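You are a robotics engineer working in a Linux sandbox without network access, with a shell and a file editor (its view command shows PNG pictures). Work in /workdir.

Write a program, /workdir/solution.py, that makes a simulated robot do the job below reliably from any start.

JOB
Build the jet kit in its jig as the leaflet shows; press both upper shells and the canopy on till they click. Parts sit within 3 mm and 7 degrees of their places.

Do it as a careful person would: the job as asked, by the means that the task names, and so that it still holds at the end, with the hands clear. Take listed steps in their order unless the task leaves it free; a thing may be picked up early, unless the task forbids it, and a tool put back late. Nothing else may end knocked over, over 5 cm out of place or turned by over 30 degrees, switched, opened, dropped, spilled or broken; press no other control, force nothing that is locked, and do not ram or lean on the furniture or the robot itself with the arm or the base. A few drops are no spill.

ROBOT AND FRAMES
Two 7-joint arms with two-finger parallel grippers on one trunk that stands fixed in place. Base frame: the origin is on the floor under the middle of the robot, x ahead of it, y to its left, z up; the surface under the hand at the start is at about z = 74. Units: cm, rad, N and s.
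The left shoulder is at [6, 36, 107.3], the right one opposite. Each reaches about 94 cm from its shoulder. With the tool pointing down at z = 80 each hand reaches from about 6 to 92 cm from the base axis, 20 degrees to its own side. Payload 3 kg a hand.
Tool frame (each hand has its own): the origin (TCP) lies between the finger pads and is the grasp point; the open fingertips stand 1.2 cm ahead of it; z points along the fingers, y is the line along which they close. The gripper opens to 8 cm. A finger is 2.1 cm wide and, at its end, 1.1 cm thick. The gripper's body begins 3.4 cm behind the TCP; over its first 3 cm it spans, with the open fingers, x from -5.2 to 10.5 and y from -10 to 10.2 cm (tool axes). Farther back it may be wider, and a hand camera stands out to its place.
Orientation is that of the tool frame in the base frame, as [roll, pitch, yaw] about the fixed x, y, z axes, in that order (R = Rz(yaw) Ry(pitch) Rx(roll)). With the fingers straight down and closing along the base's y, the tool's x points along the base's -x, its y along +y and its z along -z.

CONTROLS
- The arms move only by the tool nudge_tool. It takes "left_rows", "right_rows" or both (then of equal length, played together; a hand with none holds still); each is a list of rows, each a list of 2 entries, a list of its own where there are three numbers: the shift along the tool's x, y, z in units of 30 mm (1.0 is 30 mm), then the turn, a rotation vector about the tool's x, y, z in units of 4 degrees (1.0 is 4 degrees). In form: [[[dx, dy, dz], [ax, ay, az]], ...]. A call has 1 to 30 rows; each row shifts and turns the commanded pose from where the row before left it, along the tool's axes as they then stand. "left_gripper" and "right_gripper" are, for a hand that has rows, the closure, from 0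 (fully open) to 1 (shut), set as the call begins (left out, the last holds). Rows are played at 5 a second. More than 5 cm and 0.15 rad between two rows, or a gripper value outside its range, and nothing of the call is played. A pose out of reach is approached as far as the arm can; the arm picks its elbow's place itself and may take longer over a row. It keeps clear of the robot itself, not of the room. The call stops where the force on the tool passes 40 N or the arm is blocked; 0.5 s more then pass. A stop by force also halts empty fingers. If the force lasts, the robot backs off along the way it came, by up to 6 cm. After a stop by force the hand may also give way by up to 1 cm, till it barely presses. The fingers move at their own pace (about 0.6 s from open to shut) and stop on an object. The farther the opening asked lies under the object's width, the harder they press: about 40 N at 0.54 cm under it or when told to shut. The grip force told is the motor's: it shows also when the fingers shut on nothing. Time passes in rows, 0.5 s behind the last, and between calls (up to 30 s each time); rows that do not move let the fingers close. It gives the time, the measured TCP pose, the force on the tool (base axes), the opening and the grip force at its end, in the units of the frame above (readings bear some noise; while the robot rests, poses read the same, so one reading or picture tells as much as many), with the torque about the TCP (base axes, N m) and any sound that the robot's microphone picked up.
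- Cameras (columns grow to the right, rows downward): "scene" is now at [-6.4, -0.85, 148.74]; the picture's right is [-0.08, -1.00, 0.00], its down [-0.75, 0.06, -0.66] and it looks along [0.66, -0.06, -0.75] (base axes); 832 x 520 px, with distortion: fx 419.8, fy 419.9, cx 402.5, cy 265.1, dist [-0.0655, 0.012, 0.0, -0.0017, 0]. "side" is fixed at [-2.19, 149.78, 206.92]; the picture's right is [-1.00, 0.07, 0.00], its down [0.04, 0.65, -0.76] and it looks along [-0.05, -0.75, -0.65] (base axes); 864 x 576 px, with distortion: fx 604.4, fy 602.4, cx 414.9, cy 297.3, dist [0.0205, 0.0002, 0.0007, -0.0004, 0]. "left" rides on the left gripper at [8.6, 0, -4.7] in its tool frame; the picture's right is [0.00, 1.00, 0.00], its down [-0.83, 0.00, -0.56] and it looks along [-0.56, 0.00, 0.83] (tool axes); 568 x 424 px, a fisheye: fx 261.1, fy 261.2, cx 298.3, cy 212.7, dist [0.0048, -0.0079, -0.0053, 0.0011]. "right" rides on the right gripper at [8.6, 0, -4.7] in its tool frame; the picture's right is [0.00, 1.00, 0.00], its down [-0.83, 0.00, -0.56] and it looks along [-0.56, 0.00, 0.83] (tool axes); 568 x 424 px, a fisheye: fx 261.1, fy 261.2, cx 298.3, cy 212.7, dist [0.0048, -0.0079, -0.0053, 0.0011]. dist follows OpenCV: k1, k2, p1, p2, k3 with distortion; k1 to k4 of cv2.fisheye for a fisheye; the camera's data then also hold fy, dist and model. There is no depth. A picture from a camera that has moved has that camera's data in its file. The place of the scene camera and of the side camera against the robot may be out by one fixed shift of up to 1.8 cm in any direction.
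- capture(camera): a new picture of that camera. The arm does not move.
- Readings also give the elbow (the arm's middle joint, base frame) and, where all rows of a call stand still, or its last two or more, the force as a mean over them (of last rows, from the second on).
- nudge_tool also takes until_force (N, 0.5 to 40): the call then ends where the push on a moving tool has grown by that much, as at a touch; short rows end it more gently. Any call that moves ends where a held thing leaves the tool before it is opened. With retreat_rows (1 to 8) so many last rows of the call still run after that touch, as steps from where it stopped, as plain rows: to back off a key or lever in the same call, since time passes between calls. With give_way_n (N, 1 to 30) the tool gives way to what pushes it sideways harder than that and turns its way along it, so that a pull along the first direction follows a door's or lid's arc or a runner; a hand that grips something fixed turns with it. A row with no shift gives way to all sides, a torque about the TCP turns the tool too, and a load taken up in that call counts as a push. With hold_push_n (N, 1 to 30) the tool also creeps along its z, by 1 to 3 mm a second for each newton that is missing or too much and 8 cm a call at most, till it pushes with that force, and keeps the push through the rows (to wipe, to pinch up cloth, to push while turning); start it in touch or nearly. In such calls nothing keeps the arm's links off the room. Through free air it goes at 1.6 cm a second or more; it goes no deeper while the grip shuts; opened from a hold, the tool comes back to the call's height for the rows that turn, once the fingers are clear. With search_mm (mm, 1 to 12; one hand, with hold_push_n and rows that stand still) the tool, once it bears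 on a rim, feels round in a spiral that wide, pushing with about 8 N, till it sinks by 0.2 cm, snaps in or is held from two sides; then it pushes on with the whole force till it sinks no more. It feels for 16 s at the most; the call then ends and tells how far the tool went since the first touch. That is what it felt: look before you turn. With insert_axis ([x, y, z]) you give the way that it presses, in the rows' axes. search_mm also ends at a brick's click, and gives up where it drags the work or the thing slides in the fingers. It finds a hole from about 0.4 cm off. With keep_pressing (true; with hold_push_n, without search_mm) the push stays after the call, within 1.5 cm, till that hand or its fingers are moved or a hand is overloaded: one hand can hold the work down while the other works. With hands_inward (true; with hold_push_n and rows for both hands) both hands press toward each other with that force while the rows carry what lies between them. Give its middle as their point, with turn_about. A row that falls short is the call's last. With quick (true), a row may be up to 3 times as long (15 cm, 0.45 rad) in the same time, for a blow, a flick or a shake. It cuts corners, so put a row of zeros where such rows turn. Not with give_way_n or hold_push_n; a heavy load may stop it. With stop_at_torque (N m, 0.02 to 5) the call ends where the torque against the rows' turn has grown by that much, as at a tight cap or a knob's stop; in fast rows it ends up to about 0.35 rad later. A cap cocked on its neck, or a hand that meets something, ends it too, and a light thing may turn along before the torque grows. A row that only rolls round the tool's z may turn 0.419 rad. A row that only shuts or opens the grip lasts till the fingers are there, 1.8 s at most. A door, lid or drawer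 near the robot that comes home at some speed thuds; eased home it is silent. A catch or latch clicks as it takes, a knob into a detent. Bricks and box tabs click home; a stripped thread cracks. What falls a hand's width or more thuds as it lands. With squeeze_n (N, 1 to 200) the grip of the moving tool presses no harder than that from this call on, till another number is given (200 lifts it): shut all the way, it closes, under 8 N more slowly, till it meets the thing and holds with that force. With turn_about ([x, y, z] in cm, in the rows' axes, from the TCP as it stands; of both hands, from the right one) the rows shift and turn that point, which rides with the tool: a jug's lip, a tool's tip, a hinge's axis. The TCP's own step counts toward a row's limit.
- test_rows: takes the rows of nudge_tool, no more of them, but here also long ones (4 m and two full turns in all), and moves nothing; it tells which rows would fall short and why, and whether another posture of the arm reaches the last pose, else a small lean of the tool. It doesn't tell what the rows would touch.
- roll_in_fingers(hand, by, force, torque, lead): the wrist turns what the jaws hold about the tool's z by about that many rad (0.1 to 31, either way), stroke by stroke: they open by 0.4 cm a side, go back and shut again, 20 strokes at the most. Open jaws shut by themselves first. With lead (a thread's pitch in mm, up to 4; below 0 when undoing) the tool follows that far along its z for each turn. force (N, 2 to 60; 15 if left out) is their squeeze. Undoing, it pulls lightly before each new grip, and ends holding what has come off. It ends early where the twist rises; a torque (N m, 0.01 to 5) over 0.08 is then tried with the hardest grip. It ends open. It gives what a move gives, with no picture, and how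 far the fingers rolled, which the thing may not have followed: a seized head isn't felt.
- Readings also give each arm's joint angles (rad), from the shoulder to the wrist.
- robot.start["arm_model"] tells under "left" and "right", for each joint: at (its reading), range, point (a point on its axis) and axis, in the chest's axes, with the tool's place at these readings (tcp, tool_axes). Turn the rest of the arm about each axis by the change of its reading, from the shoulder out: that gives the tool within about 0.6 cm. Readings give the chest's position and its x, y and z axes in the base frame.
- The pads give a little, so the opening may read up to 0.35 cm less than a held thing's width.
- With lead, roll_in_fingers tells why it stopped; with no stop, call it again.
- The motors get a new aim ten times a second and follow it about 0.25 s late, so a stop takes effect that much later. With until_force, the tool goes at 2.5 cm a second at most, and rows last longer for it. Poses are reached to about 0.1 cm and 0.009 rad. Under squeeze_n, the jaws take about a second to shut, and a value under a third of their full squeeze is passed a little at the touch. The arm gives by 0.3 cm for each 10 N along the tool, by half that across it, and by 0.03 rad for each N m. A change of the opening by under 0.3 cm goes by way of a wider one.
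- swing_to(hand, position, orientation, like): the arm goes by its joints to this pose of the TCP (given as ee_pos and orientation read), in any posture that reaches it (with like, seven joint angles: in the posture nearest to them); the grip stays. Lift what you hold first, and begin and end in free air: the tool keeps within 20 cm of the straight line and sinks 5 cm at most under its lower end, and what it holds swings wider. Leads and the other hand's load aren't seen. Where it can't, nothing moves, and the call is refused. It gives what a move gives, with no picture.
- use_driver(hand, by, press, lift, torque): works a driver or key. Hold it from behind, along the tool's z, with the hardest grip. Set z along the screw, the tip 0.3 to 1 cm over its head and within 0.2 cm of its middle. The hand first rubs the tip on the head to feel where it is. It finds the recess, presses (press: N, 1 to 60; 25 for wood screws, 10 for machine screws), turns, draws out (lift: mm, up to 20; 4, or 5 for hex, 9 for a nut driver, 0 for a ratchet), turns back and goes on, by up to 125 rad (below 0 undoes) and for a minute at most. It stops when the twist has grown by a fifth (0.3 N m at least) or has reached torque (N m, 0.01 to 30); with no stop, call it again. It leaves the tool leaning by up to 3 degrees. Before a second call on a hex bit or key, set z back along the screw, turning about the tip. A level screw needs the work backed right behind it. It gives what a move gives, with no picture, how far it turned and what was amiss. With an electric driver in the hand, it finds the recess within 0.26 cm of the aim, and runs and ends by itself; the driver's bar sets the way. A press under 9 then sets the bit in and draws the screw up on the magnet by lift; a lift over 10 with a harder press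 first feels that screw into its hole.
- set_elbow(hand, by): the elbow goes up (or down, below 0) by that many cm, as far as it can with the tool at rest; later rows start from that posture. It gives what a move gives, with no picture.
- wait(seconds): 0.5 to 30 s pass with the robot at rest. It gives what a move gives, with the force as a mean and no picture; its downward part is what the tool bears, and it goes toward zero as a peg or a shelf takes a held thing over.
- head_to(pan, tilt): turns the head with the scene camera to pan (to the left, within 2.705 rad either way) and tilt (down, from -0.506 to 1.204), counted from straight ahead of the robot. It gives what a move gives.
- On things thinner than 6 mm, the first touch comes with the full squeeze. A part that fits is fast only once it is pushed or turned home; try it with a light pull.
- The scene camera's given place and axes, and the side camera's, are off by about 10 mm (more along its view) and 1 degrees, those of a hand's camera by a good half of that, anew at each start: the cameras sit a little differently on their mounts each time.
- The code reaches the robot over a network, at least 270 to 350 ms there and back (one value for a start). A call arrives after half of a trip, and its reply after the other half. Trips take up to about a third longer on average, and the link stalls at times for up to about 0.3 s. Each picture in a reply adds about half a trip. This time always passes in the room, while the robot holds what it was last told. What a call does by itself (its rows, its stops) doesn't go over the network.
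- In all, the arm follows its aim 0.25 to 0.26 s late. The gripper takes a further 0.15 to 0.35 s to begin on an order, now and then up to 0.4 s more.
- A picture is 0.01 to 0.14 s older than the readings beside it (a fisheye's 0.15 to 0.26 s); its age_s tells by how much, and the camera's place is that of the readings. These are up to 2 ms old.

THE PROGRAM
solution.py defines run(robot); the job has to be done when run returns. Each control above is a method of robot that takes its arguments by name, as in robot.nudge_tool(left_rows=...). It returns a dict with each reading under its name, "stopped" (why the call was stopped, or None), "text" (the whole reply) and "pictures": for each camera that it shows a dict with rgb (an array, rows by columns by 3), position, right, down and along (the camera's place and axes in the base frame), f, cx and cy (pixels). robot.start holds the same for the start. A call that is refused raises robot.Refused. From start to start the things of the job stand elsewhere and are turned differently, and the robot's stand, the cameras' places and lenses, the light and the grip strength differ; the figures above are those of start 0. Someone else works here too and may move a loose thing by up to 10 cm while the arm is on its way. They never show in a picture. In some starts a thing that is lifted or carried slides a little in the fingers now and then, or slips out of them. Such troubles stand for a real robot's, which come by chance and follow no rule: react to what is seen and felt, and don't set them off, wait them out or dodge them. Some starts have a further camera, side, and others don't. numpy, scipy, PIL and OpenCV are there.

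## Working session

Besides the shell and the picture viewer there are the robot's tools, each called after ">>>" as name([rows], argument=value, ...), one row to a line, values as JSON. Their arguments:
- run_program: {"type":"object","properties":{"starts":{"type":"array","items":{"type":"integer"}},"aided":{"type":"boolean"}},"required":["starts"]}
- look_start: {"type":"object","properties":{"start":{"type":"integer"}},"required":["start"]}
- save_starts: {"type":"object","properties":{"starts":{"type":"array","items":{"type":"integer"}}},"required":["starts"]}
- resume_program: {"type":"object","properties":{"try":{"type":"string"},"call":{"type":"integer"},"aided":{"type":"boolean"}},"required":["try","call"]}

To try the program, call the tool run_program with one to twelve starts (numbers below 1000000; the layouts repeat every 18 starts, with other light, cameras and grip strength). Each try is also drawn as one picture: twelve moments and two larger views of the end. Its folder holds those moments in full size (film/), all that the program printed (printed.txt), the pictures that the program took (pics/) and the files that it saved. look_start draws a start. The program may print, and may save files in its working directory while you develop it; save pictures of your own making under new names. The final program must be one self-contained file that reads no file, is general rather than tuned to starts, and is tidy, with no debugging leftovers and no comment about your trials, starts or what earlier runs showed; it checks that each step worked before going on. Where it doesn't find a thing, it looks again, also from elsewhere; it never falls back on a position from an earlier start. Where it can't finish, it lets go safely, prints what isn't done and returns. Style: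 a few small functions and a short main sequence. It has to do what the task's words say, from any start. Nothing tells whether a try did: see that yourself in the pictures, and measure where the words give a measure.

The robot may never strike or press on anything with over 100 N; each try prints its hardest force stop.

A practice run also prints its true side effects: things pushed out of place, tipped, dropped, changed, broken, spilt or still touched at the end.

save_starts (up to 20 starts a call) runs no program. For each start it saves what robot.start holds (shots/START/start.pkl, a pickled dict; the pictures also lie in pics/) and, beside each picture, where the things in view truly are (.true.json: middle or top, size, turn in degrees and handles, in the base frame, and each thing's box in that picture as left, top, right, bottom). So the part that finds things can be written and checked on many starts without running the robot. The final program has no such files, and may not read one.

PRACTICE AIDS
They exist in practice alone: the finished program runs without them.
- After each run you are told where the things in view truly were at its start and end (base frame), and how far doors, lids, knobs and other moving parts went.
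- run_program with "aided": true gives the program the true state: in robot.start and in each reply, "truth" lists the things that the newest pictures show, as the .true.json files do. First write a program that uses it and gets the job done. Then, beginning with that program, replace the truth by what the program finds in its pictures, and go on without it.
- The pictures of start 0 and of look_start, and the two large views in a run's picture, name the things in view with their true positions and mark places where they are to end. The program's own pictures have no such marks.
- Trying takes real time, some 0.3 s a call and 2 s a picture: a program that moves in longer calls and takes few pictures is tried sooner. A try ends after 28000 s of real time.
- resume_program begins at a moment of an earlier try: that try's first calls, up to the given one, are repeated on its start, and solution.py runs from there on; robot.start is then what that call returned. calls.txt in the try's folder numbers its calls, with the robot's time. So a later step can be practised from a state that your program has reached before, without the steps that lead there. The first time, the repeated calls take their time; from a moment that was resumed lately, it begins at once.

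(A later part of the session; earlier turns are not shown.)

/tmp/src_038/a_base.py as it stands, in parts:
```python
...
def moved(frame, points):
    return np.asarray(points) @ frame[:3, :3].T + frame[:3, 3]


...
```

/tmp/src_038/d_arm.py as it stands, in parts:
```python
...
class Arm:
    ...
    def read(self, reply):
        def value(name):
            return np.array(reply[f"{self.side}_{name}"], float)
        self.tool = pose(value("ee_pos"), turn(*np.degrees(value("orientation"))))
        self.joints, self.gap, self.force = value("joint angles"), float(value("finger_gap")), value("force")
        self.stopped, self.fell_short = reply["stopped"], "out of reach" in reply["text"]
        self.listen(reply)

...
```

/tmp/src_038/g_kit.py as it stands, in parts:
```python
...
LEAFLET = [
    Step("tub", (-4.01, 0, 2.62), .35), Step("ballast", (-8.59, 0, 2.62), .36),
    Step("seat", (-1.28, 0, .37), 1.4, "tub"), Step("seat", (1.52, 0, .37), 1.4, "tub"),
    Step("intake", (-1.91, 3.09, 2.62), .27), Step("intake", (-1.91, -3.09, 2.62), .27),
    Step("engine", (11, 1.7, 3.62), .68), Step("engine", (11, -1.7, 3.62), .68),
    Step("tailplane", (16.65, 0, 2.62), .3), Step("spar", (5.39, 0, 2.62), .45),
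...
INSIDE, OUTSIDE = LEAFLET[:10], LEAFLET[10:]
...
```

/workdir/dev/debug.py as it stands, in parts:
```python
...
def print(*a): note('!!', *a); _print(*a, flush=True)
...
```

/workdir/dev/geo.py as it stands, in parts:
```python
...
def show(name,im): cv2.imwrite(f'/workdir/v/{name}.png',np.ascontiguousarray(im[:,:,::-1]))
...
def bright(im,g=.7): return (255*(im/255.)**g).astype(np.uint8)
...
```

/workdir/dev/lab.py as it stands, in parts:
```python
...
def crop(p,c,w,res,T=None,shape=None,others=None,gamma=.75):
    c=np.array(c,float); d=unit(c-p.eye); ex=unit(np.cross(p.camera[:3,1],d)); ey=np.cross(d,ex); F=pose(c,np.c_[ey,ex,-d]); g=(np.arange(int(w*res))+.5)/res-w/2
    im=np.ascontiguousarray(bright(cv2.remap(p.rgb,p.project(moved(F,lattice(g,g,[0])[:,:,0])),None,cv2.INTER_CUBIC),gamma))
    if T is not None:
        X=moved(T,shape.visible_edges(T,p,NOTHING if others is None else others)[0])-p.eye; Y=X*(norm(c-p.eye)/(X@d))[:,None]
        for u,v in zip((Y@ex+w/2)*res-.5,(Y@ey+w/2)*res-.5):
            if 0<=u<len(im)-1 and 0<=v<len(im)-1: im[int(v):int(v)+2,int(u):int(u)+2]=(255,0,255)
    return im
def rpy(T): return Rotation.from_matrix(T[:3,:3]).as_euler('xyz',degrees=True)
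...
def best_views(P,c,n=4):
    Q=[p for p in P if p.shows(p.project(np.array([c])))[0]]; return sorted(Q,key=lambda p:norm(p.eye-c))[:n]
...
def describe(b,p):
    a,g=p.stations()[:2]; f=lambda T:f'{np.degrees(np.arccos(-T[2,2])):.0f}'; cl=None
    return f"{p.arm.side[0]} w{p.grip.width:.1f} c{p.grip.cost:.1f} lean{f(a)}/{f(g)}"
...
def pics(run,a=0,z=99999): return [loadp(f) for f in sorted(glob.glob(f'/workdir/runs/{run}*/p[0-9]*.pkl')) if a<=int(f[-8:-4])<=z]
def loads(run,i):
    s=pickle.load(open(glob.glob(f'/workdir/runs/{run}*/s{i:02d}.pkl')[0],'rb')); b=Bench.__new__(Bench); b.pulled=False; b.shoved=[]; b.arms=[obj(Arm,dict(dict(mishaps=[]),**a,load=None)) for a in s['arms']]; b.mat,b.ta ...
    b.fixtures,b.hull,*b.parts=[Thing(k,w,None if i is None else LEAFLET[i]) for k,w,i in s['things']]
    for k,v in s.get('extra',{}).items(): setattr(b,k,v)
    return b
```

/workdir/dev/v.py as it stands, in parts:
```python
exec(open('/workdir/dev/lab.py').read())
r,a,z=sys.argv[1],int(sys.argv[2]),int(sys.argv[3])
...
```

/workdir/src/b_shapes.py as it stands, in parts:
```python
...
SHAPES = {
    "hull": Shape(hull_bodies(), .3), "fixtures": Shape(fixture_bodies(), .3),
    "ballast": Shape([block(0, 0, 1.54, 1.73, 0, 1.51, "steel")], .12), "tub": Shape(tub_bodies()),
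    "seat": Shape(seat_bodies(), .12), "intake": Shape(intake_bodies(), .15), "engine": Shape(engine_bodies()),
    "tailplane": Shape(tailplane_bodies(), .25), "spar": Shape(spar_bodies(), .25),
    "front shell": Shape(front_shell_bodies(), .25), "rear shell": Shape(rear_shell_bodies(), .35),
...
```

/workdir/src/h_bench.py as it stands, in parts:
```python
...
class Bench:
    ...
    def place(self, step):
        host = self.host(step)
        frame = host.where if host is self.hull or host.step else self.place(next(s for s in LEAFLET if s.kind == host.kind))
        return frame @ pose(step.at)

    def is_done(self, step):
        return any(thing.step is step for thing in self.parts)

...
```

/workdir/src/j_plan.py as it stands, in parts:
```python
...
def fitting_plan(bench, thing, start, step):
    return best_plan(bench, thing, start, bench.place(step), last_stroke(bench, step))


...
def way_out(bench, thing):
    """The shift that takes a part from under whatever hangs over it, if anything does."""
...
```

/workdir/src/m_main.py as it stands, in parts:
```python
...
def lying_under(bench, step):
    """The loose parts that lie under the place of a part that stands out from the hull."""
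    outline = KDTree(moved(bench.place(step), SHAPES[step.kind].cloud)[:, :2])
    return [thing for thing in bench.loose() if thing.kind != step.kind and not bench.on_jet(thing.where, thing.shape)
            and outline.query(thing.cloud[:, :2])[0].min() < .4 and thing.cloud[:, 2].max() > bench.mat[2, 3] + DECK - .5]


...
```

```bash
cd /workdir; cat > /tmp/d2.py <<'E'
import glob,re,os,collections
for run in sorted(glob.glob('runs/03[3-9]_*')):
    if not os.path.exists(run+'/notes.txt'): continue
    for l in open(run+'/notes.txt'):
        m=re.match(r'(\d+) track ([a-z ]+) \d+ q([\d.]+) q([\d.]+) \[(.*)\]',l)
        if m and float(m[4])>1.22*float(m[3])+.03: print(run[5:],m[1],m[2],m[3],m[4],m[5])
E
python3 /tmp/d2.py; for s in 129 134 135; do echo == $s; sed -n '/DROP .*wing/,$p' runs/039_start$s/notes.txt | grep -vE "review|inhand|wide|rub|settle|track|held|spar \[|close" | cut -c1-200 | head -48; done
```

```text
033_start85 375 nozzle 0.32 0.64 -0.46 0.01 -0.14|-0.0 -1.7 -0.4
033_start85 466 nozzle 0.57 0.75 -0.41 0.03 0.01|0.0 9.0 -0.3
033_start85 625 nozzle 0.45 0.60 -0.22 -0.00 0.09|-0.0 -3.3 -0.6
034_start73 70 tub 0.26 0.58 -0.03 -0.01 -0.32|-0.1 -0.2 0.0
034_start73 291 engine 0.34 0.48 -0.00 0.02 0.06|-0.3 -0.1 0.6
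034_start73 674 fin 0.40 0.57 -0.04 0.07 0.07|0.1 1.3 -1.5
034_start74 151 seat 0.51 0.68 -0.10 0.00 0.05|0.3 1.5 0.0
034_start77 558 front shell 0.24 0.58 0.15 0.02 -0.03|0.1 -3.4 0.5
034_start81 66 tub 0.30 0.63 0.02 -0.00 -0.27|-0.1 -0.2 -0.2
034_start81 742 front shell 0.18 0.72 -0.03 -0.00 -0.39|-0.0 -0.6 0.1
034_start82 253 intake 0.17 0.45 -0.18 0.14 0.35|2.3 2.9 0.6
034_start82 279 intake 0.39 0.69 -0.12 -0.05 -0.13|-1.6 4.9 -1.4
034_start85 980 canopy 0.40 0.53 -0.03 0.02 0.00|0.0 2.2 -0.5
034_start86 637 rear shell 0.17 0.44 0.25 -0.01 -0.45|0.3 -4.2 0.3
034_start86 680 fin 0.34 0.51 0.06 0.01 0.34|0.1 -0.4 1.4
035_start103 101 ballast 0.48 0.67 0.40 -0.01 -0.78|0.4 9.1 0.4
035_start103 887 port wing 0.10 0.28 -0.11 0.36 0.17|1.6 0.8 0.2
035_start103 909 port wing 0.22 0.35 -0.01 -0.02 0.09|1.0 -0.1 -0.2
035_start103 974 starboard wing 0.48 0.65 -0.03 -0.03 0.04|-0.8 -0.2 0.1
035_start91 653 fin 0.31 0.46 -0.75 0.04 0.39|0.6 -0.8 0.7
035_start91 689 fin 0.32 0.47 -0.27 -0.15 -0.17|-2.1 0.5 1.5
035_start91 892 nose cone 0.34 0.47 0.05 0.01 0.52|0.1 -7.9 0.0
035_start92 616 fin 0.49 0.65 0.18 -0.11 -0.09|-1.5 -2.5 0.6
035_start94 289 intake 0.46 0.62 -0.01 0.09 0.00|3.8 -0.1 -0.4
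035_start94 578 rear shell 0.25 0.47 0.18 -0.01 -0.34|0.5 -3.1 0.4
035_start95 561 tailplane 0.12 0.51 -0.10 -0.01 -0.50|0.6 3.8 0.5
035_start95 650 front shell 0.37 0.73 0.08 0.01 -0.02|-0.4 -2.1 0.3
035_start95 691 rear shell 0.35 0.61 0.00 0.09 -0.27|2.4 -0.7 0.2
035_start95 764 fin 0.38 0.52 0.31 0.05 -0.33|0.7 0.2 -1.0
035_start95 790 fin 0.43 0.56 -0.15 0.04 0.06|-0.2 2.7 -0.7
035_start95 963 nozzle 0.53 0.68 0.00 -0.01 -0.35|0.1 0.8 0.0
035_start99 237 intake 0.51 0.66 -0.02 0.08 -0.01|3.6 0.3 -0.3
035_start99 615 rear shell 0.25 0.54 0.19 0.02 -0.33|0.6 -3.6 0.1
036_start111 1202 nozzle 0.31 0.45 -0.12 -0.01 0.20|-0.2 -0.4 0.1
036_start114 842 engine 0.37 0.55 0.02 -0.74 0.55|8.4 0.3 0.3
036_start114 919 tailplane 0.11 0.43 -0.08 0.01 -0.41|0.6 3.3 0.3
036_start116 225 ballast 0.53 0.76 0.37 0.00 0.14|0.3 -10.4 -0.2
036_start116 1233 spar 0.21 0.65 0.02 -0.00 0.12|-0.3 -1.2 -0.1
036_start116 1330 spar 0.11 0.50 -0.34 -0.00 -0.01|-0.1 13.7 -0.1
036_start119 160 spar 0.18 0.53 -0.01 0.00 -0.41|-0.2 0.3 -0.0
036_start119 270 front shell 0.17 0.60 0.01 0.00 -0.53|0.2 -0.7 -0.2
036_start119 374 rear shell 0.21 0.54 -0.03 0.01 0.36|0.1 4.2 0.1
039_start132 1288 port wing 0.08 0.35 0.05 -0.04 -0.84|-13.9 -4.6 -0.3
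039_start135 305 fin 0.31 0.70 0.01 -0.00 -0.05|-2.9 -0.3 -0.7
039_start136 132 spar 0.24 0.66 0.00 0.00 -0.40|-0.1 -0.1 -0.0
039_start140 408 fin 0.38 0.51 0.12 -0.10 -0.04|-0.2 -1.4 1.2
== 129
357 DROP starboard wing 4/15 (21.3 14.2 6.7) 0.00
357 !! Trying again, as I let go.
391   located TRUE[ 3.1  -5.51 -0.32] dyaw0 tilt17/173
403   located TRUE[ 3.09 -5.48 -0.28] dyaw0 tilt17/174
403 misfit starboard wing [24.79 -1.09 -1.75|178.8 -1.2 -9.0]
403 shove starboard wing True (0.5 -0.9 0.0) (31.6 8.5 3.6)
412 shoved True (2.4 -4.4 -0.0) (0.0 -0.3 -0.1)
439   located TRUE[ 0.03  0.02 -0.09] dyaw-0 tilt6/6
439 misfit starboard wing [32.79 4.44 -3.04|-0.8 6.4 17.8]
439 plan right w5.8 tcp[2.03 5.02 1.16] lean5/7 c5.6 from[39.4  8.6  0.7]
442 !! Trying again, as the fingers met something on their way round the starboard wing.
482   located TRUE[-0.   -0.03 -0.03] dyaw0 tilt28/27
494   located TRUE[-0.    0.04 -0.02] dyaw-0 tilt5/5
494 misfit starboard wing [32.83 4.55 -3.09|-1.2 4.4 18.7]
494 shove starboard wing True (0.8 -0.6 0.0) (39.8 13.7 2.3)
498 shoved True (0.5 -0.6 -0.2) (0.8 -0.4 0.3)
511   located TRUE[ 0.05  0.04 -0.11] dyaw-0 tilt3/3
511 misfit starboard wing [32.89 4.64 -3.08|-2.1 2.6 18.9]
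511 shove starboard wing True (0.8 -0.6 0.0) (40.2 14.7 2.3)
517 shoved True (0.2 -0.0 -0.2) (0.9 -1.5 1.2)
530   located TRUE[ 0.06  0.03 -0.08] dyaw-0 tilt3/3
530 misfit starboard wing [32.86 4.61 -3.05|-1.8 2.5 18.9]
530 shove starboard wing True (0.8 -0.6 0.0) (40.0 12.8 2.3)
535 shoved True (-0.0 -0.2 -0.2) (-1.3 -1.1 1.3)
548   located TRUE[ 0.06 -0.01 -0.09] dyaw0 tilt3/3
548 misfit starboard wing [32.85 4.73 -3.10|-2.2 2.5 19.4]
548 shove starboard wing True (0.8 -0.6 0.0) (39.2 14.4 2.3)
556 shoved True (0.3 -0.1 -0.2) (0.7 1.0 1.1)
569   located TRUE[ 0.07  0.08 -0.1 ] dyaw0 tilt3/3
569 misfit starboard wing [32.98 4.99 -3.06|-1.9 2.6 19.5]
569 shove starboard wing True (0.5 -0.9 0.0) (40.6 13.7 2.3)
577 shoved True (0.2 -0.2 -0.2) (0.1 -0.2 0.4)
590   located TRUE[ 0.    0.04 -0.08] dyaw0 tilt3/3
590 misfit starboard wing [33.02 5.02 -3.06|-2.0 2.4 19.6]
590 shove starboard wing True (0.5 -0.9 0.0) (39.5 15.8 2.2)
598 shoved True (0.1 -0.2 -0.2) (0.8 0.1 0.9)
611   located TRUE[ 0.05  0.01 -0.09] dyaw-0 tilt3/3
611 misfit starboard wing [33.17 5.18 -3.07|-2.0 2.6 18.2]
611 shove starboard wing True (0.5 -0.9 0.0) (39.1 13.2 2.4)
616 shoved True (2.5 -4.4 -0.3) (0.1 1.3 3.4)
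617 FAIL starboard wing the starboard wing could not be fitted
623 --- 19 port wing
643   located TRUE[ 0.09  0.03 -0.02] dyaw0 tilt30/29
643 misfit port wing [27.57 18.87 -1.97|-1.8 29.2 -10.1]
643 shove port wing False (-0.9 0.3 0.0) (36.8 16.3 1.6)
652 shoved False (-3.9 1.4 0.1) (1.3 -0.2 -0.3)
685   located TRUE[ 0.07  0.02 -0.04] dyaw0 tilt32/31
685 misfit port wing [27.56 15.39 -1.90|-2.7 30.8 -9.7]
== 134
577 DROP port wing 13/18 (6.9 -14.2 4.4) 0.01
577 !! Trying again, as I let go.
597   located TRUE[-0.03 -0.06 -0.1 ] dyaw0 tilt19/19
609   located TRUE[-0.03 -0.04 -0.1 ] dyaw0 tilt19/19
609 misfit port wing [-0.29 -4.74 -2.63|12.9 -14.4 7.1]
609 shove port wing False (0.8 0.6 0.0) (12.6 -21.2 1.6)
617 shoved False (3.8 3.3 0.0) (0.8 -0.6 -0.3)
630   located TRUE[-0.04 -0.03 -0.15] dyaw0 tilt3/3
630 misfit port wing [-1.45 -3.42 -3.16|2.2 2.9 8.7]
630 shove port wing True (-0.2 -1.0 0.0) (6.1 -13.1 2.3)
636 shoved True (0.0 -0.3 -0.3) (-0.8 0.2 0.5)
649   located TRUE[ 0.06 -0.   -0.13] dyaw0 tilt3/4
649 misfit port wing [-1.53 -3.45 -3.19|2.0 3.3 8.9]
649 shove port wing True (-0.2 -1.0 0.0) (4.3 -13.6 2.3)
654 shoved True (-0.0 -0.8 -0.3) (-0.7 0.0 0.4)
667   located TRUE[ 0.02  0.03 -0.16] dyaw-0 tilt3/3
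667 misfit port wing [-1.07 -3.45 -3.20|2.0 3.2 9.5]
667 shove port wing False (0.5 0.9 0.0) (12.8 -16.8 1.5)
675 shoved False (2.4 4.1 0.1) (0.1 -1.2 0.0)
702   located TRUE[-0.02 -0.03 -0.12] dyaw1 tilt3/3
702 misfit port wing [-1.56 -3.30 -3.21|2.2 2.9 8.6]
702 shove port wing True (-0.2 -1.0 0.0) (5.6 -13.9 2.2)
710 shoved True (-0.1 -0.4 -0.2) (0.8 0.3 -0.2)
723   located TRUE[ 0.02  0.02 -0.14] dyaw0 tilt3/3
723 misfit port wing [-1.19 -3.25 -3.29|2.4 3.1 8.8]
723 shove port wing True (0.5 0.9 0.0) (5.6 -12.3 2.4)
727 shoved True (0.5 0.6 -0.3) (-0.3 -1.6 -0.2)
740   located TRUE[-0.01  0.02 -0.14] dyaw0 tilt3/3
740 misfit port wing [-1.46 -3.17 -3.26|2.4 3.0 8.7]
740 shove port wing False (0.5 0.9 0.0) (12.1 -16.3 1.5)
747 shoved False (2.0 3.5 0.1) (-0.3 2.0 1.5)
774   located TRUE[-0.04  0.01 -0.11] dyaw0 tilt3/3
774 misfit port wing [-1.84 -2.97 -3.26|2.3 3.1 7.9]
774 shove port wing True (-0.5 -0.9 0.0) (4.1 -11.2 2.4)
782 shoved True (-0.5 -0.9 -0.3) (1.0 0.0 0.8)
795   located TRUE[-0.02 -0.03 -0.13] dyaw0 tilt2/2
795 misfit port wing [-1.01 -3.64 -3.31|3.3 1.2 6.0]
795 shove port wing True (0.5 0.9 0.0) (4.6 -12.6 2.4)
799 shoved True (0.1 0.2 -0.3) (-0.3 -0.7 0.5)
800 FAIL port wing the port wing could not be fitted
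818 sits fin q0.36 q0.38 [-0.03 0.04 0.14|-3.6 -1.6 0.5]
818 misfit fin [-0.16 0.19 0.10|-3.1 0.7 0.7]
818 sits starboard wing q0.77 q0.78 [0.11 0.01 0.10|-0.5 1.1 0.6]
818 misfit starboard wing [0.06 0.03 0.02|-0.5 1.0 0.6]
818 !! The jet is built.
820 end rss461 pics285 cpu471 real1999
== 135
518 DROP port wing 7/18 (10.9 -7.8 13.7) 0.01
518 !! Trying again, as I let go.
734 FAIL port wing the port wing is nowhere to be seen
752 sits fin q0.05 q0.12 [-0.03 0.10 0.06|10.5 -0.1 2.5]
752 misfit fin [-0.02 -0.33 0.02|10.5 -0.1 2.5]
752 sits fin q0.07 q0.09 [-0.48 -0.08 0.43|5.6 10.9 -0.9]
752 misfit fin [-0.01 -0.34 0.20|5.6 10.9 -0.9]
752 sits starboard wing q0.74 q0.74 [0.16 0.07 0.14|-1.6 0.2 0.1]
752 misfit starboard wing [0.16 0.07 -0.00|-1.6 0.2 0.1]
752 --- 12 fin
858 FAIL fin the fin is nowhere to be seen
862 --- 13 fin
968 FAIL fin the fin is nowhere to be seen
986 sits starboard wing q0.71 q0.71 [0.15 0.10 0.08|-1.4 0.2 -0.0]
986 misfit starboard wing [0.15 0.10 -0.05|-1.4 0.2 -0.0]
986 !! The jet is built.
990 dragged [9.45 -0.09 0.82|-0.1 -0.3 -0.5] (-7.2 0.0 -0.3)
1000 end rss463 pics337 cpu411 real2110
```

```bash
cd /workdir; grep -h "hold_push_n': 3, 'until_force': 7\|until_force': 7" runs/039_*/replies.txt | cut -c1-400 | head -30; for s in 127 140; do sed -n '/DROP .*wing/,$p' runs/039_start$s/notes.txt | grep -E "DROP|shove|plan|via|relay|=>|!!" | cut -c1-200 | head; done
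```

```text
412 923.8 nudge r 16 {'hold_push_n': 3, 'until_force': 7} [61.36, -31.05, 78.63] [0.0, -0.3, -0.1] [-0.01, -0.01, 0.0] 0.01 | 
498 1150.6 nudge r 16 {'hold_push_n': 3, 'until_force': 7} [64.64, -35.39, 77.1] [0.8, -0.4, 0.3] [0.02, 0.0, 0.02] 0.0 | stopped in row 4 (right hand): the force on the tool changed by as much as was asked; the commanded pose now lies on the row's line, as far along as the tool got
517 1202.5 nudge r 16 {'hold_push_n': 3, 'until_force': 7} [65.39, -35.28, 77.06] [0.9, -1.5, 1.2] [0.01, 0.04, -0.02] 0.0 | stopped in row 2 (right hand): the force on the tool changed by as much as was asked; the commanded pose now lies on the row's line, as far along as the tool got
535 1248.0 nudge r 16 {'hold_push_n': 3, 'until_force': 7} [63.27, -35.26, 77.13] [-1.3, -1.1, 1.3] [0.03, 0.01, -0.02] 0.0 | stopped in row 2 (right hand): the force on the tool changed by as much as was asked; the commanded pose now lies on the row's line, as far along as the tool got
556 1297.6 nudge r 16 {'hold_push_n': 3, 'until_force': 7} [65.06, -34.28, 77.08] [0.7, 1.0, 1.1] [-0.01, 0.02, 0.0] 0.02 | stopped in row 3 (right hand): the force on the tool changed by as much as was asked; the commanded pose now lies on the row's line, as far along as the tool got
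577 1348.9 nudge r 16 {'hold_push_n': 3, 'until_force': 7} [64.31, -35.9, 77.11] [0.1, -0.2, 0.4] [0.06, -0.02, 0.02] 0.01 | stopped in row 3 (right hand): the force on the tool changed by as much as was asked; the commanded pose now lies on the row's line, as far along as the tool got
598 1399.2 nudge r 16 {'hold_push_n': 3, 'until_force': 7} [66.34, -34.69, 77.03] [0.8, 0.1, 0.9] [0.02, -0.01, 0.01] 0.0 | stopped in row 2 (right hand): the force on the tool changed by as much as was asked; the commanded pose now lies on the row's line, as far along as the tool got
616 1448.6 nudge r 16 {'hold_push_n': 3, 'until_force': 7} [66.07, -38.57, 77.1] [0.1, 1.3, 3.4] [0.02, 0.06, 0.01] 0.0 | 
736 1786.9 nudge r 16 {'hold_push_n': 3, 'until_force': 7} [52.22, -29.78, 78.27] [1.0, -0.2, 1.1] [0.02, -0.02, 0.04] 0.0 | 
1032 3191.0 nudge r 16 {'hold_push_n': 3, 'until_force': 7} [51.27, 3.1, 76.78] [2.2, 0.4, 3.5] [0.06, -0.08, -0.05] 0.0 | 
1065 3264.9 nudge r 16 {'hold_push_n': 3, 'until_force': 7} [54.53, 6.71, 77.05] [1.0, -0.2, 0.2] [-0.03, -0.02, -0.01] 0.01 | stopped in row 3 (right hand): the force on the tool changed by as much as was asked; the commanded pose now lies on the row's line, as far along as the tool got
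636 1396.0 nudge l 16 {'hold_push_n': 3, 'until_force': 7} [52.48, 3.58, 76.99] [-0.8, 0.2, 0.5] [-0.03, 0.01, 0.01] 0.01 | stopped in row 3 (left hand): the force on the tool changed by as much as was asked; the commanded pose now lies on the row's line, as far along as the tool got
654 1461.5 nudge l 16 {'hold_push_n': 3, 'until_force': 7} [51.89, 4.86, 77.07] [-0.7, 0.0, 0.4] [-0.01, 0.0, -0.02] 0.01 | stopped in row 5 (left hand): the force on the tool changed by as much as was asked; the commanded pose now lies on the row's line, as far along as the tool got
710 1623.9 nudge l 16 {'hold_push_n': 3, 'until_force': 7} [51.47, 4.0, 77.02] [0.8, 0.3, -0.2] [0.05, 0.03, 0.0] 0.0 | stopped in row 4 (left hand): the force on the tool changed by as much as was asked; the commanded pose now lies on the row's line, as far along as the tool got
727 1687.7 nudge l 16 {'hold_push_n': 3, 'until_force': 7} [53.74, 5.01, 77.12] [-0.3, -1.6, -0.2] [0.01, 0.0, 0.0] 0.0 | stopped in row 4 (left hand): the force on the tool changed by as much as was asked; the commanded pose now lies on the row's line, as far along as the tool got
782 1856.9 nudge l 16 {'hold_push_n': 3, 'until_force': 7} [53.85, 4.94, 77.13] [1.0, 0.0, 0.8] [-0.05, 0.02, 0.0] 0.0 | stopped in row 6 (left hand): the force on the tool changed by as much as was asked; the commanded pose now lies on the row's line, as far along as the tool got
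799 1908.2 nudge l 16 {'hold_push_n': 3, 'until_force': 7} [53.03, 5.63, 77.09] [-0.3, -0.7, 0.5] [0.0, 0.01, -0.02] 0.0 | stopped in row 3 (left hand): the force on the tool changed by as much as was asked; the commanded pose now lies on the row's line, as far along as the tool got
223 582.0 nudge l 16 {'hold_push_n': 3, 'until_force': 7} [61.59, 6.38, 79.34] [0.3, -0.3, 0.1] [0.01, -0.01, -0.02] 0.02 | 
360 911.5 nudge l 16 {'hold_push_n': 3, 'until_force': 7} [60.21, 7.88, 79.37] [1.3, -1.2, 3.4] [0.02, 0.02, -0.03] 0.0 | 
375 944.0 nudge l 16 {'hold_push_n': 3, 'until_force': 7} [60.2, 7.6, 79.36] [1.2, -0.6, 0.8] [0.0, -0.01, -0.03] 0.01 | stopped in row 2 (left hand): the force on the tool changed by as much as was asked; the commanded pose now lies on the row's line, as far along as the tool got
412 1029.3 nudge r 16 {'hold_push_n': 3, 'until_force': 7} [61.89, 2.92, 79.29] [0.3, 0.5, 2.8] [0.03, -0.01, -0.01] 0.0 | 
427 1065.4 nudge r 16 {'hold_push_n': 3, 'until_force': 7} [59.55, 9.1, 79.47] [0.9, -1.7, 3.0] [0.02, -0.02, -0.05] 0.01 | 
441 1096.7 nudge r 16 {'hold_push_n': 3, 'until_force': 7} [60.54, 3.89, 79.43] [0.1, 0.5, 2.3] [0.04, -0.04, 0.02] 0.02 | 
511 1261.4 nudge r 16 {'hold_push_n': 3, 'until_force': 7} [60.07, 7.21, 79.4] [0.3, -0.5, 2.4] [-0.02, 0.01, 0.03] 0.0 | 
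523 1289.6 nudge r 16 {'hold_push_n': 3, 'until_force': 7} [60.92, 1.81, 79.25] [-1.0, 1.3, 2.5] [-0.01, -0.02, -0.02] 0.0 | 
535 1320.5 nudge r 16 {'hold_push_n': 3, 'until_force': 7} [61.12, 7.41, 79.38] [0.7, -0.7, 3.1] [0.01, 0.0, 0.0] 0.0 | 
550 1355.2 nudge r 16 {'hold_push_n': 3, 'until_force': 7} [60.2, 2.72, 79.37] [-0.6, 0.4, 2.1] [0.0, 0.0, 0.02] 0.01 | 
473 1066.1 nudge r 16 {'hold_push_n': 3, 'until_force': 7} [44.33, -15.26, 77.08] [0.0, -0.3, -0.5] [-0.02, -0.02, -0.02] 0.0 | 
507 1164.7 nudge r 16 {'hold_push_n': 3, 'until_force': 7} [43.99, -16.41, 76.59] [-0.3, -0.1, -0.2] [-0.01, 0.02, 0.02] 0.0 | 
836 1901.5 nudge r 16 {'hold_push_n': 3, 'until_force': 7} [44.72, -17.34, 76.66] [-0.9, 0.1, 0.1] [0.02, -0.02, 0.03] 0.01 | 
456 DROP port wing 0/18 (31.5 8.7 13.4) 0.00
456 !! Trying again, as I let go.
480 plan right w6.3 tcp[ 1.58 -4.23  0.8 ] lean0/2 c1.2 from[29.8 13.6  1.8]
514 => OK port wing TRUE[ 0.14 -0.06 -0.15] dyaw0 tilt1/0 cpu142 real1101
528 !! The jet is built.
449 DROP starboard wing 8/16 (7.2 13.8 8.6) 0.00
449 !! Trying again, as I let go.
495 via starboard wing right w6.0 tcp[1.87 4.42 1.19] lean10/12 c7.5 from[14.  11.4  0.7]
533 plan left w6.1 tcp[1.7  4.47 1.19] lean10/12 c4.3 from[23.4 -2.9  0.7]
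567 => OK starboard wing TRUE[-0.08 -0.05 -0.46] dyaw2 tilt3/0 cpu174 real1239
586 plan right w6.3 tcp[ 1.58 -4.23  0.8 ] lean0/1 c1.3 from[29.7 13.2  1.7]
618 => OK port wing TRUE[ 0.12 -0.1  -0.16] dyaw-0 tilt1/0 cpu181 real1345
632 !! The jet is built.
```

```bash
cd /workdir; python3 - <<'E'
exec(open('/workdir/dev/lab.py').read())
ims=[]
for run,n in (('039_start129',435),('039_start134',626),('039_start134',628),('039_start136',182),('039_start136',184),('039_start132',454)):
    p=pics(run,n,n+3)[0]; im=np.ascontiguousarray(bright(p.rgb[:330,60:540],.8)); cv2.putText(im,f'{run[-3:]} {p.n}',(5,20),0,.7,(255,255,0),2); ims.append(im)
show('a',np.vstack([np.hstack(ims[:3]),np.hstack(ims[3:])]))
E
```

```text
(no output)
```

View /workdir/v/a.png

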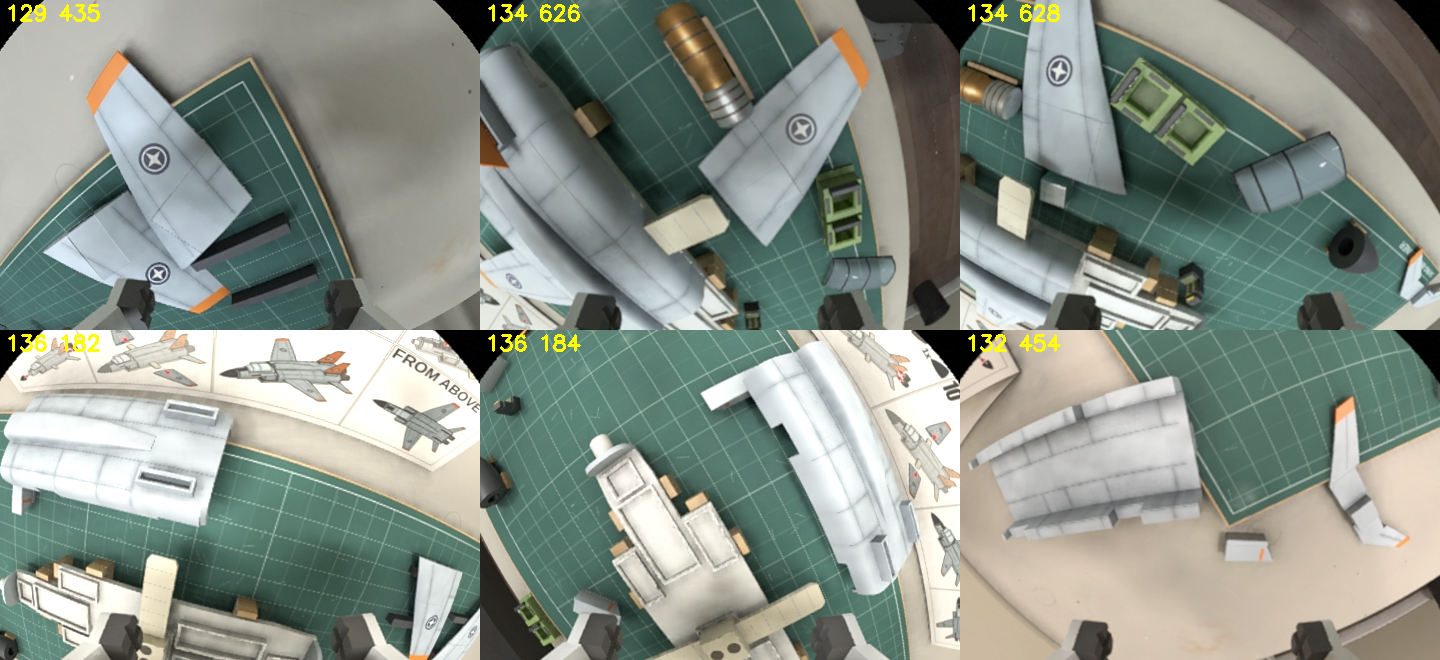

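```bash
cd /workdir; cat > /tmp/g1.py <<'E'
exec(open('/workdir/dev/lab.py').read())
seen={}
for f in sorted(glob.glob('/workdir/runs/03[3-9]_*/s0[09].pkl')):
    run=f.split('/')[-2]; n=int(run.split('start')[1])%18; i=int(f[-6:-4])
    if n in seen or (i==9 and not run.startswith('039')): continue
    seen[n]=1; b=loads(run,i)
    sh=next(t for t in b.parts if t.kind=='rear shell'); w=inv(b.mat)@sh.where
    out=[]
    for s in LEAFLET[8:10]:
        c=moved(b.place(s),SHAPES[s.kind].cloud)
        out.append((s.kind,[t.kind for t in lying_under(b,s)],round(KDTree(c).query(sh.cloud)[0].min(),2)))
    for t in b.parts:
        s=next((s for s in INSIDE+LEAFLET[10:11] if s.kind==t.kind and not b.is_done(s)),None)
        if s: t.step=s; t.where=b.place(s)
    t0=time.time(); p=fitting_plan(b,sh,sh.where,LEAFLET[11])
    print(n,w[:3,3].round(1),round(rpy(w)[2]),out,p and describe(b,p),way_out(b,sh))
E
OMP_NUM_THREADS=1 python3 /tmp/g1.py; sed -n '/^def tailplane_bodies/,/^def front/p' src/b_shapes.py
```

```text
1 [ 2.6 11.5  0.1] 0 [('tailplane', ['rear shell'], np.float64(0.13)), ('spar', ['rear shell'], np.float64(0.65))] None [6. 0. 0.]
2 [ 2.6 11.5  0. ] 0 [('tailplane', ['seat', 'rear shell'], np.float64(0.12)), ('spar', ['rear shell'], np.float64(0.66))] r w2.3 c0.7 lean0/0 [6. 0. 0.]
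5 [ 2.6 11.5  0. ] 0 [('tailplane', ['rear shell'], np.float64(0.12)), ('spar', ['rear shell'], np.float64(0.63))] r w2.3 c0.7 lean0/0 [0. 0. 0.]
9 [ 2.6 11.6  0.1] 0 [('tailplane', ['rear shell'], np.float64(0.08)), ('spar', ['rear shell'], np.float64(0.61))] None [6. 0. 0.]
10 [-5.8 12.4  0. ] -4 [('tailplane', [], np.float64(4.58)), ('spar', ['rear shell'], np.float64(0.59))] r w2.3 c0.7 lean1/0 [2. 0. 0.]
11 [ 2.6 11.5  0. ] 0 [('tailplane', ['rear shell'], np.float64(0.09)), ('spar', ['rear shell'], np.float64(0.67))] r w2.3 c0.7 lean0/0 [6. 0. 0.]
13 [ 2.6 11.5  0.1] 0 [('tailplane', ['rear shell'], np.float64(0.11)), ('spar', ['rear shell'], np.float64(0.59))] r w2.3 c0.7 lean0/0 [6. 0. 0.]
14 [ 2.6 11.6  0.1] 0 [('tailplane', ['rear shell'], np.float64(0.11)), ('spar', ['rear shell'], np.float64(0.59))] None [6. 0. 0.]
4 [ 2.6 11.5  0. ] 0 [('tailplane', ['rear shell'], np.float64(0.08)), ('spar', ['rear shell'], np.float64(0.67))] r w2.3 c0.7 lean1/0 [5.2 3.  0. ]
0 [ 2.6 11.5  0. ] 0 [('tailplane', ['rear shell'], np.float64(0.1)), ('spar', ['rear shell'], np.float64(0.58))] r w2.3 c0.7 lean1/0 [0. 0. 0.]
6 [ 2.6 11.5  0. ] 0 [('tailplane', ['rear shell'], np.float64(0.14)), ('spar', ['rear shell'], np.float64(0.63))] l w2.3 c0.8 lean6/6 [6. 0. 0.]
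8 [ 2.6 11.6  0.1] 0 [('tailplane', ['rear shell'], np.float64(0.13)), ('spar', ['rear shell'], np.float64(0.62))] l w2.3 c0.8 lean6/6 [6. 0. 0.]
3 [23.7 12.8  0. ] -174 [('tailplane', ['rear shell'], np.float64(0.44)), ('spar', ['rear shell'], np.float64(0.52))] r w2.3 c1.2 lean12/12 [4. 0. 0.]
def tailplane_bodies():
    def blade(stations, paint):
        return loft([[(lead, y, .7 - t), (trail, y, .7 - t), (trail, y, .7 + t), (lead, y, .7 + t)]
                     for y, lead, trail, t in stations], paint)
    return [block(0, 0, 2.39, 2.39, 0, 1.82, "grey"),
            *both_sides(blade([(1.2, -1.4, 1.41, .15), (4.43, -1.4, 1.41, .15)], "grey"),
                        blade([(4.43, -1.4, 1.93, .14), (8.58, 1.8, 3.88, .08), (9.5, 2.5, 4.31, .07)], ["grey", "orange"]))]


def front_shell_bodies():
```

```bash
cd /workdir; for r in runs/035_*; do n=$(grep -m1 "held rear shell" $r/notes.txt | cut -d' ' -f1); echo $r $(grep -A6 -m1 -e "--- 11" $r/notes.txt | grep plan | cut -c1-120); awk -v n=$n '$1==n+2' $r/replies.txt | cut -c1-90; done; python3 - <<'E'
exec(open('/workdir/dev/lab.py').read())
P=pics('039_start132',405,412)+pics('039_start132',452,458); b=P[-1].bench; t=next(t for t in b.parts if t.kind=='rear shell')
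print(rpy(inv(b.mat)@t.where),(inv(b.mat)@t.where)[:3,3],len(P))
ims=[crop(p,t.centre,22,21,t.where if i<3 else None,t.shape) for i,p in enumerate(P[-3:]*2)]
show('a',np.vstack([np.hstack(ims[:3]),np.hstack(ims[3:])]))
E
```

```text
runs/035_start100 482 plan right w2.3 tcp[ 5.8 -0. 4.15] lean0/0 c0.7 from[-15.8 11.6 0. ]
381 769.8 nudge r 9 {} [56.67, 19.88, 80.87] [0.29, 0.02, -0.95] [0.03, 0.04, -0.02] 2.15 
runs/035_start103 482 plan left w2.3 tcp[ 5.8 -0. 4.15] lean0/0 c0.7 from[-56.8 15. -1. ]
343 679.5 nudge l 27 {} [60.58, 65.9, 79.94] [-0.06, 0.25, -0.57] [0.03, 0.0, 0.02] 2.13 |
runs/035_start104 621 plan left w2.3 tcp[ 5.8 -0. 4.15] lean3/0 c0.8 from[-24.8 8.8 0.3]
498 1014.3 nudge l 21 {} [69.32, 35.17, 81.15] [-0.24, -0.48, -0.81] [-0.03, -0.04, 0.0] 2
runs/035_start91 603 plan left w2.3 tcp[ 5.8 -0. 4.15] lean0/0 c0.8 from[-15.8 11.9 0. ]
453 912.5 nudge l 12 {} [77.84, 20.45, 80.89] [0.17, -0.11, -0.33] [0.02, 0.01, -0.02] 2.1
runs/035_start92 515 plan right w2.3 tcp[ 5.8 -0. 4.15] lean0/0 c0.8 from[-18.6 -8.7 0. ]
360 710.2 nudge r 25 {} [56.85, 16.55, 80.87] [0.16, 0.49, -0.82] [-0.02, -0.01, -0.01] 2.
runs/035_start94 535 plan left w2.3 tcp[5.89 0.01 4.25] lean6/6 c1.1 from[ 2.9 11.1 0. ]
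390 778.9 nudge l 30 {} [66.51, 18.02, 89.18] [-0.2, 0.2, -0.9] [0.01, -0.01, 0.0] 2.03 | 
runs/035_start95 674 plan left w2.3 tcp[ 5.8 -0. 4.15] lean0/0 c0.7 from[-16.9 12. 0. ]
533 1038.8 nudge l 11 {} [72.37, 15.95, 80.76] [0.46, -0.13, -0.6] [0.05, 0.0, -0.01] 2.09
runs/035_start99 576 plan left w2.3 tcp[ 5.8 -0. 4.15] lean0/0 c0.9 from[-43.3 11.9 -1. ]
412 829.7 nudge l 24 {} [71.43, 42.81, 80.2] [0.26, 0.14, -0.56] [0.01, -0.03, 0.0] 2.06 |
[179.66   5.35  70.3 ] [-28.81  15.92   4.34] 7
```

View /workdir/v/a.png

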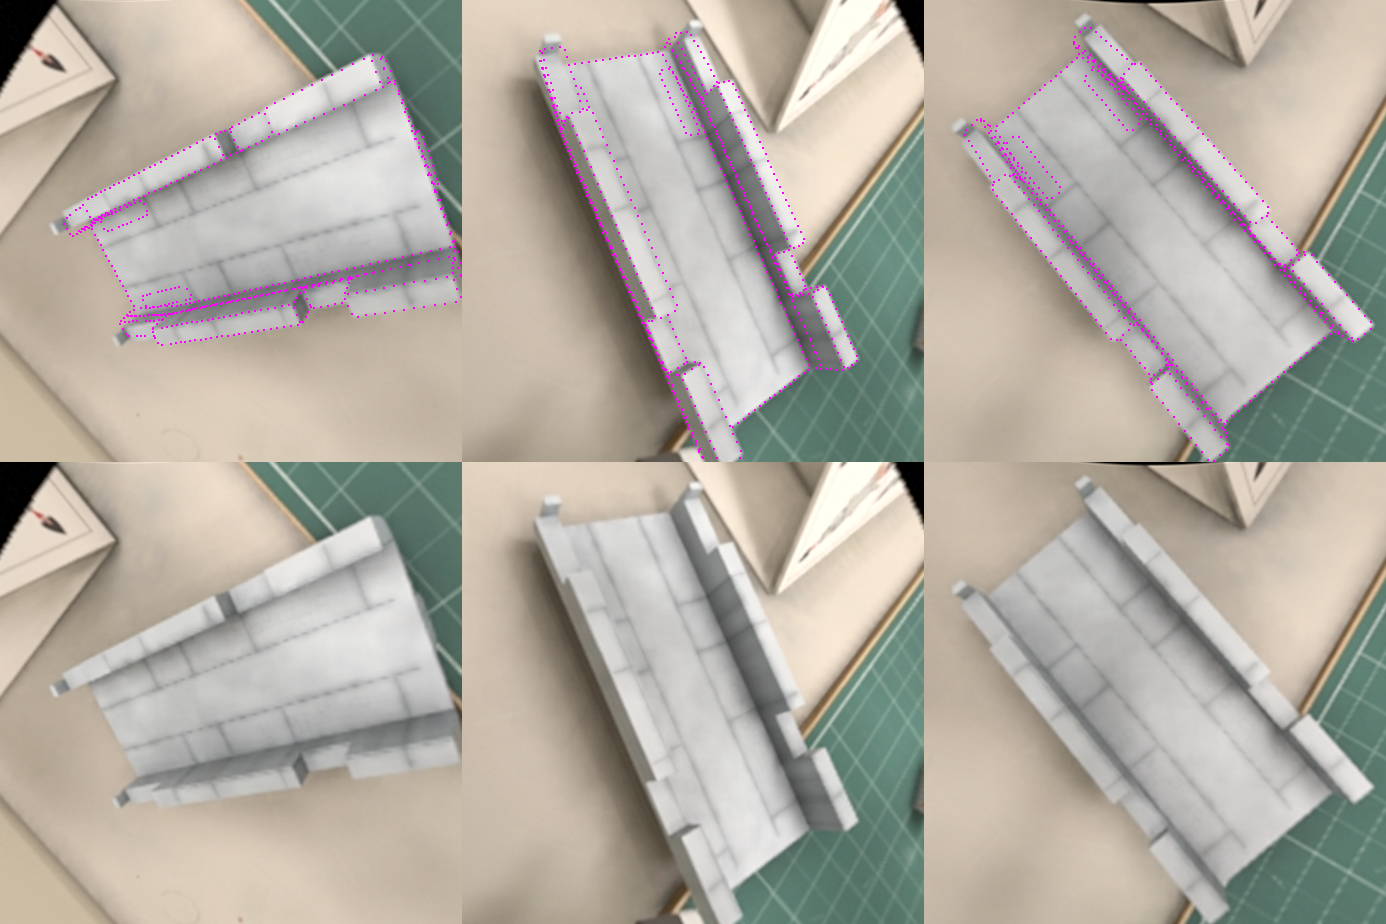

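```bash
cd /workdir; sed -n '/DROP .*wing/,$p' runs/039_start139/notes.txt | grep -vE "review|inhand|wide|rub|settle|track|held|spar \[|close |misfit" | cut -c1-220 | head -48; grep -n "STOP" runs/039_start139/notes.txt | cut -c1-300; sed -n '/DROP fin/,/--- 18/p' runs/039_start134/notes.txt | grep -E "DROP|shove|plan|via|relay|=>|!!|FAIL|located" | cut -c1-200 | head -40
```

```text
400 DROP port wing 5/18 (16.1 -2.4 13.2) 0.02
400 !! Trying again, as I let go.
432   located TRUE[-0.02 -0.03 -0.11] dyaw-0 tilt15/15
444   located TRUE[-0.02 -0.04 -0.1 ] dyaw-0 tilt15/15
444 shove port wing False (-0.9 -0.3 0.0) (22.6 11.7 1.6)
452 shoved False (-4.6 -1.7 -0.0) (-0.2 1.1 -0.5)
465   located TRUE[ 0.02 -0.06 -0.14] dyaw-0 tilt10/9
465 shove port wing True (-0.5 -0.9 0.0) (25.8 1.4 2.8)
473 shoved True (-2.5 -4.4 -0.7) (0.0 -0.3 -0.5)
500   located TRUE[-0.04 -0.05 -0.1 ] dyaw0 tilt9/10
500 shove port wing True (-0.5 -0.9 0.0) (27.0 1.1 2.8)
507 shoved True (-2.6 -4.4 -1.2) (-0.3 -0.1 -0.2)
534   located TRUE[-0.01 -0.08 -0.1 ] dyaw-0 tilt3/3
534 plan right w6.2 tcp[ 1.78 -4.3   1.15] lean9/5 c6.0 from[24.   4.6  0.7]
536 STOP nudge_tool stopped in row 2 (right hand): the force on the tool passed its limit at 56 N (the readings are from after the stop); the commanded pose is now the measured one 
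536 !! Trying again, as the right hand cannot get to its place.
556   located TRUE[ 0.02 -0.03 -0.07] dyaw-0 tilt3/3
562   located TRUE[ 0.05 -0.02  0.  ] dyaw90 tilt90/0
570   located TRUE[-0.04  0.01 -0.05] dyaw93 tilt90/0
576   located TRUE[ 0.02  0.03 -0.  ] dyaw95 tilt90/0
588   located TRUE[-0.    0.04 -0.15] dyaw-0 tilt3/3
588 plan left w6.2 tcp[ 1.66 -3.94  1.19] lean14/11 c5.0 from[24.1  4.5  0.8]
599 gap port wing -6.22 (-0.9 -0.3 14.1) [-0.03 0.14 -0.50|-0.2 0.0 0.4]
620   located TRUE[ 0.04 -0.12 -0.08] dyaw0 tilt3/3
627   located TRUE[ 0.03 -0.08 -0.  ] dyaw-90 tilt90/0
633   located TRUE[ 0.01 -0.03 -0.  ] dyaw90 tilt90/0
641   located TRUE[ 0.   -0.03 -0.  ] dyaw91 tilt90/0
647 riding [-0.25 -0.02 0.44|-1.3 1.3 0.6] 0.23
647 !! The hull has ridden up on the jig.
659 gap hull 0.22 (0.5 0.2 0.3) [-0.05 -0.01 -0.00|0.3 0.1 -0.3]
675   located TRUE[ 0.01 -0.06 -0.16] dyaw1 tilt3/3
675 plan right w5.9 tcp[ 1.9  -4.54  1.19] lean20/17 c4.3 from[24.4  4.4  0.8]
691 gap port wing -5.90 (-5.5 0.3 15.5) [0.18 -0.15 -0.48|0.3 -0.1 -0.2]
713   located TRUE[-0.03  0.01 -0.  ] dyaw90 tilt90/0
725   located TRUE[ 0.06 -0.04 -0.12] dyaw0 tilt3/3
725 plan left w6.2 tcp[ 1.66 -3.94  1.19] lean15/11 c4.9 from[24.3  4.4  0.7]
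738 gap port wing -6.23 (-1.9 0.3 13.3) [-0.02 0.10 -0.53|-0.6 -0.1 0.3]
759   located TRUE[ 0.06 -0.08 -0.11] dyaw0 tilt3/3
771   located TRUE[ 0.08 -0.06 -0.1 ] dyaw0 tilt3/3
771 plan right w6.1 tcp[ 1.58 -4.1   1.2 ] lean20/17 c8.0 from[24.8  4.6  0.7]
785 gap port wing -3.17 (-0.2 5.5 22.5) [-0.69 0.19 -0.71|1.1 -1.2 -0.6]
806   located TRUE[ 0.04 -0.06 -0.09] dyaw0 tilt3/3
814   located TRUE[-0.02 -0.04 -0.  ] dyaw91 tilt90/0
826   located TRUE[ 0.02 -0.02 -0.17] dyaw1 tilt3/3
826 shove port wing True (-0.5 -0.9 0.0) (28.1 0.8 2.4)
836 shoved True (-2.5 -4.3 -0.7) (-0.9 0.1 0.1)
837 FAIL port wing the port wing could not be fitted
855 riding [-0.17 0.16 0.43|-0.3 1.2 -0.6] 0.28
185:536 STOP nudge_tool stopped in row 2 (right hand): the force on the tool passed its limit at 56 N (the readings are from after the stop); the commanded pose is now the measured one 
246 DROP fin 7/14 (16.3 2.6 11.9) 0.04
246 !! Trying again, as I let go.
468 FAIL fin the fin is nowhere to be seen
478   located TRUE[-0.   -0.09 -0.01] dyaw0 tilt0/0
478 plan left w0.4 tcp[0.79 0.   4.05] lean18/18 c1.1 from[ 41.2 -13.   -0. ]
509 => OK fin TRUE[-0.08  0.04  0.05] dyaw0 tilt0/0 cpu213 real1166
```

```bash
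cd /workdir; sed -n '/^246 DROP/,/^468/p' runs/039_start134/notes.txt | grep -v review | cut -c1-150 | tr '\n' ';'; awk '$1>=533 && $1<=538' runs/039_start139/replies.txt | cut -c1-330; python3 - <<'E'
exec(open('/workdir/dev/lab.py').read())
P=pics('039_start134',248,290); b=P[-1].bench; c=np.array([66.9,-19.6,77.4])
Q=best_views(P,c,3)
print([t for t in P[-1].truth if 'fin' in t['name']])
R=pics('039_start139',529,534)[-3:]
ims=[crop(p,c,14,33) for p in Q]+[crop(p,moved(p.bench.mat,(22,5,2)),28,16.5) for p in R]
show('a',np.vstack([np.hstack(ims[:3]),np.hstack(ims[3:])]))
E
```

```text
246 DROP fin 7/14 (16.3 2.6 11.9) 0.04;246 !! Trying again, as I let go.;264 close fin q0.00;272 wide fin 0 q0.18;278 close fin q0.17;278 wide fin 0 q0.06;284 close fin q0.00;290 close fin q0.00;290 wide fin 6 q0.18;296 close fin q0.18;296 wide fin 6 q0.16;302 close fin q0.12;342 wide fin 0 q0.06;382 wide fin 0 q0.02;428 wide fin 0 q0.05;468 wide fin 0 q0.02;533 1218.1 nudge r 6 {'right_gripper': 0.0} [52.47, -8.35, 84.21] [0.48, 0.38, 0.04] [0.01, 0.0, 0.02] 7.98 | 
535 1230.3 nudge r 18 {'right_gripper': 0.0} [46.21, -12.41, 80.59] [-2.02, -10.71, 31.53] [3.47, 1.02, 0.68] 7.98 | 
536 1231.4 nudge r 2 {} [46.4, -12.24, 80.61] [2.3, 0.4, 2.5] [0.0, 0.18, -0.02] 7.98 | stopped in row 2 (right hand): the force on the tool passed its limit at 56 N (the readings are from after the stop); the commanded pose is now the measured one
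537 1232.6 nudge l 2 {} [41.99, 35.92, 137.28] [-0.27, 0.05, -0.12] [-0.01, 0.0, -0.01] 7.98 | 
538 1233.8 nudge r 2 {} [46.48, -12.4, 80.73] [0.11, -1.73, 5.31] [0.53, 0.19, 0.04] 7.98 | 
[{'name': 'tail fin', 'centre': [52.5, -31.9, 77.9], 'size': [6.3, 0.4, 5.8], 'yaw': -90.0, 'tilt': 0, 'foot_top_z': [75.0, 80.8]}, {'name': 'tail fin', 'centre': [66.9, -19.6, 77.4], 'size': [6.3, 0.4, 5.8], 'yaw': -98.0, 'tilt': 76, 'foot_top_z': [73.6, 81.1]}]
```

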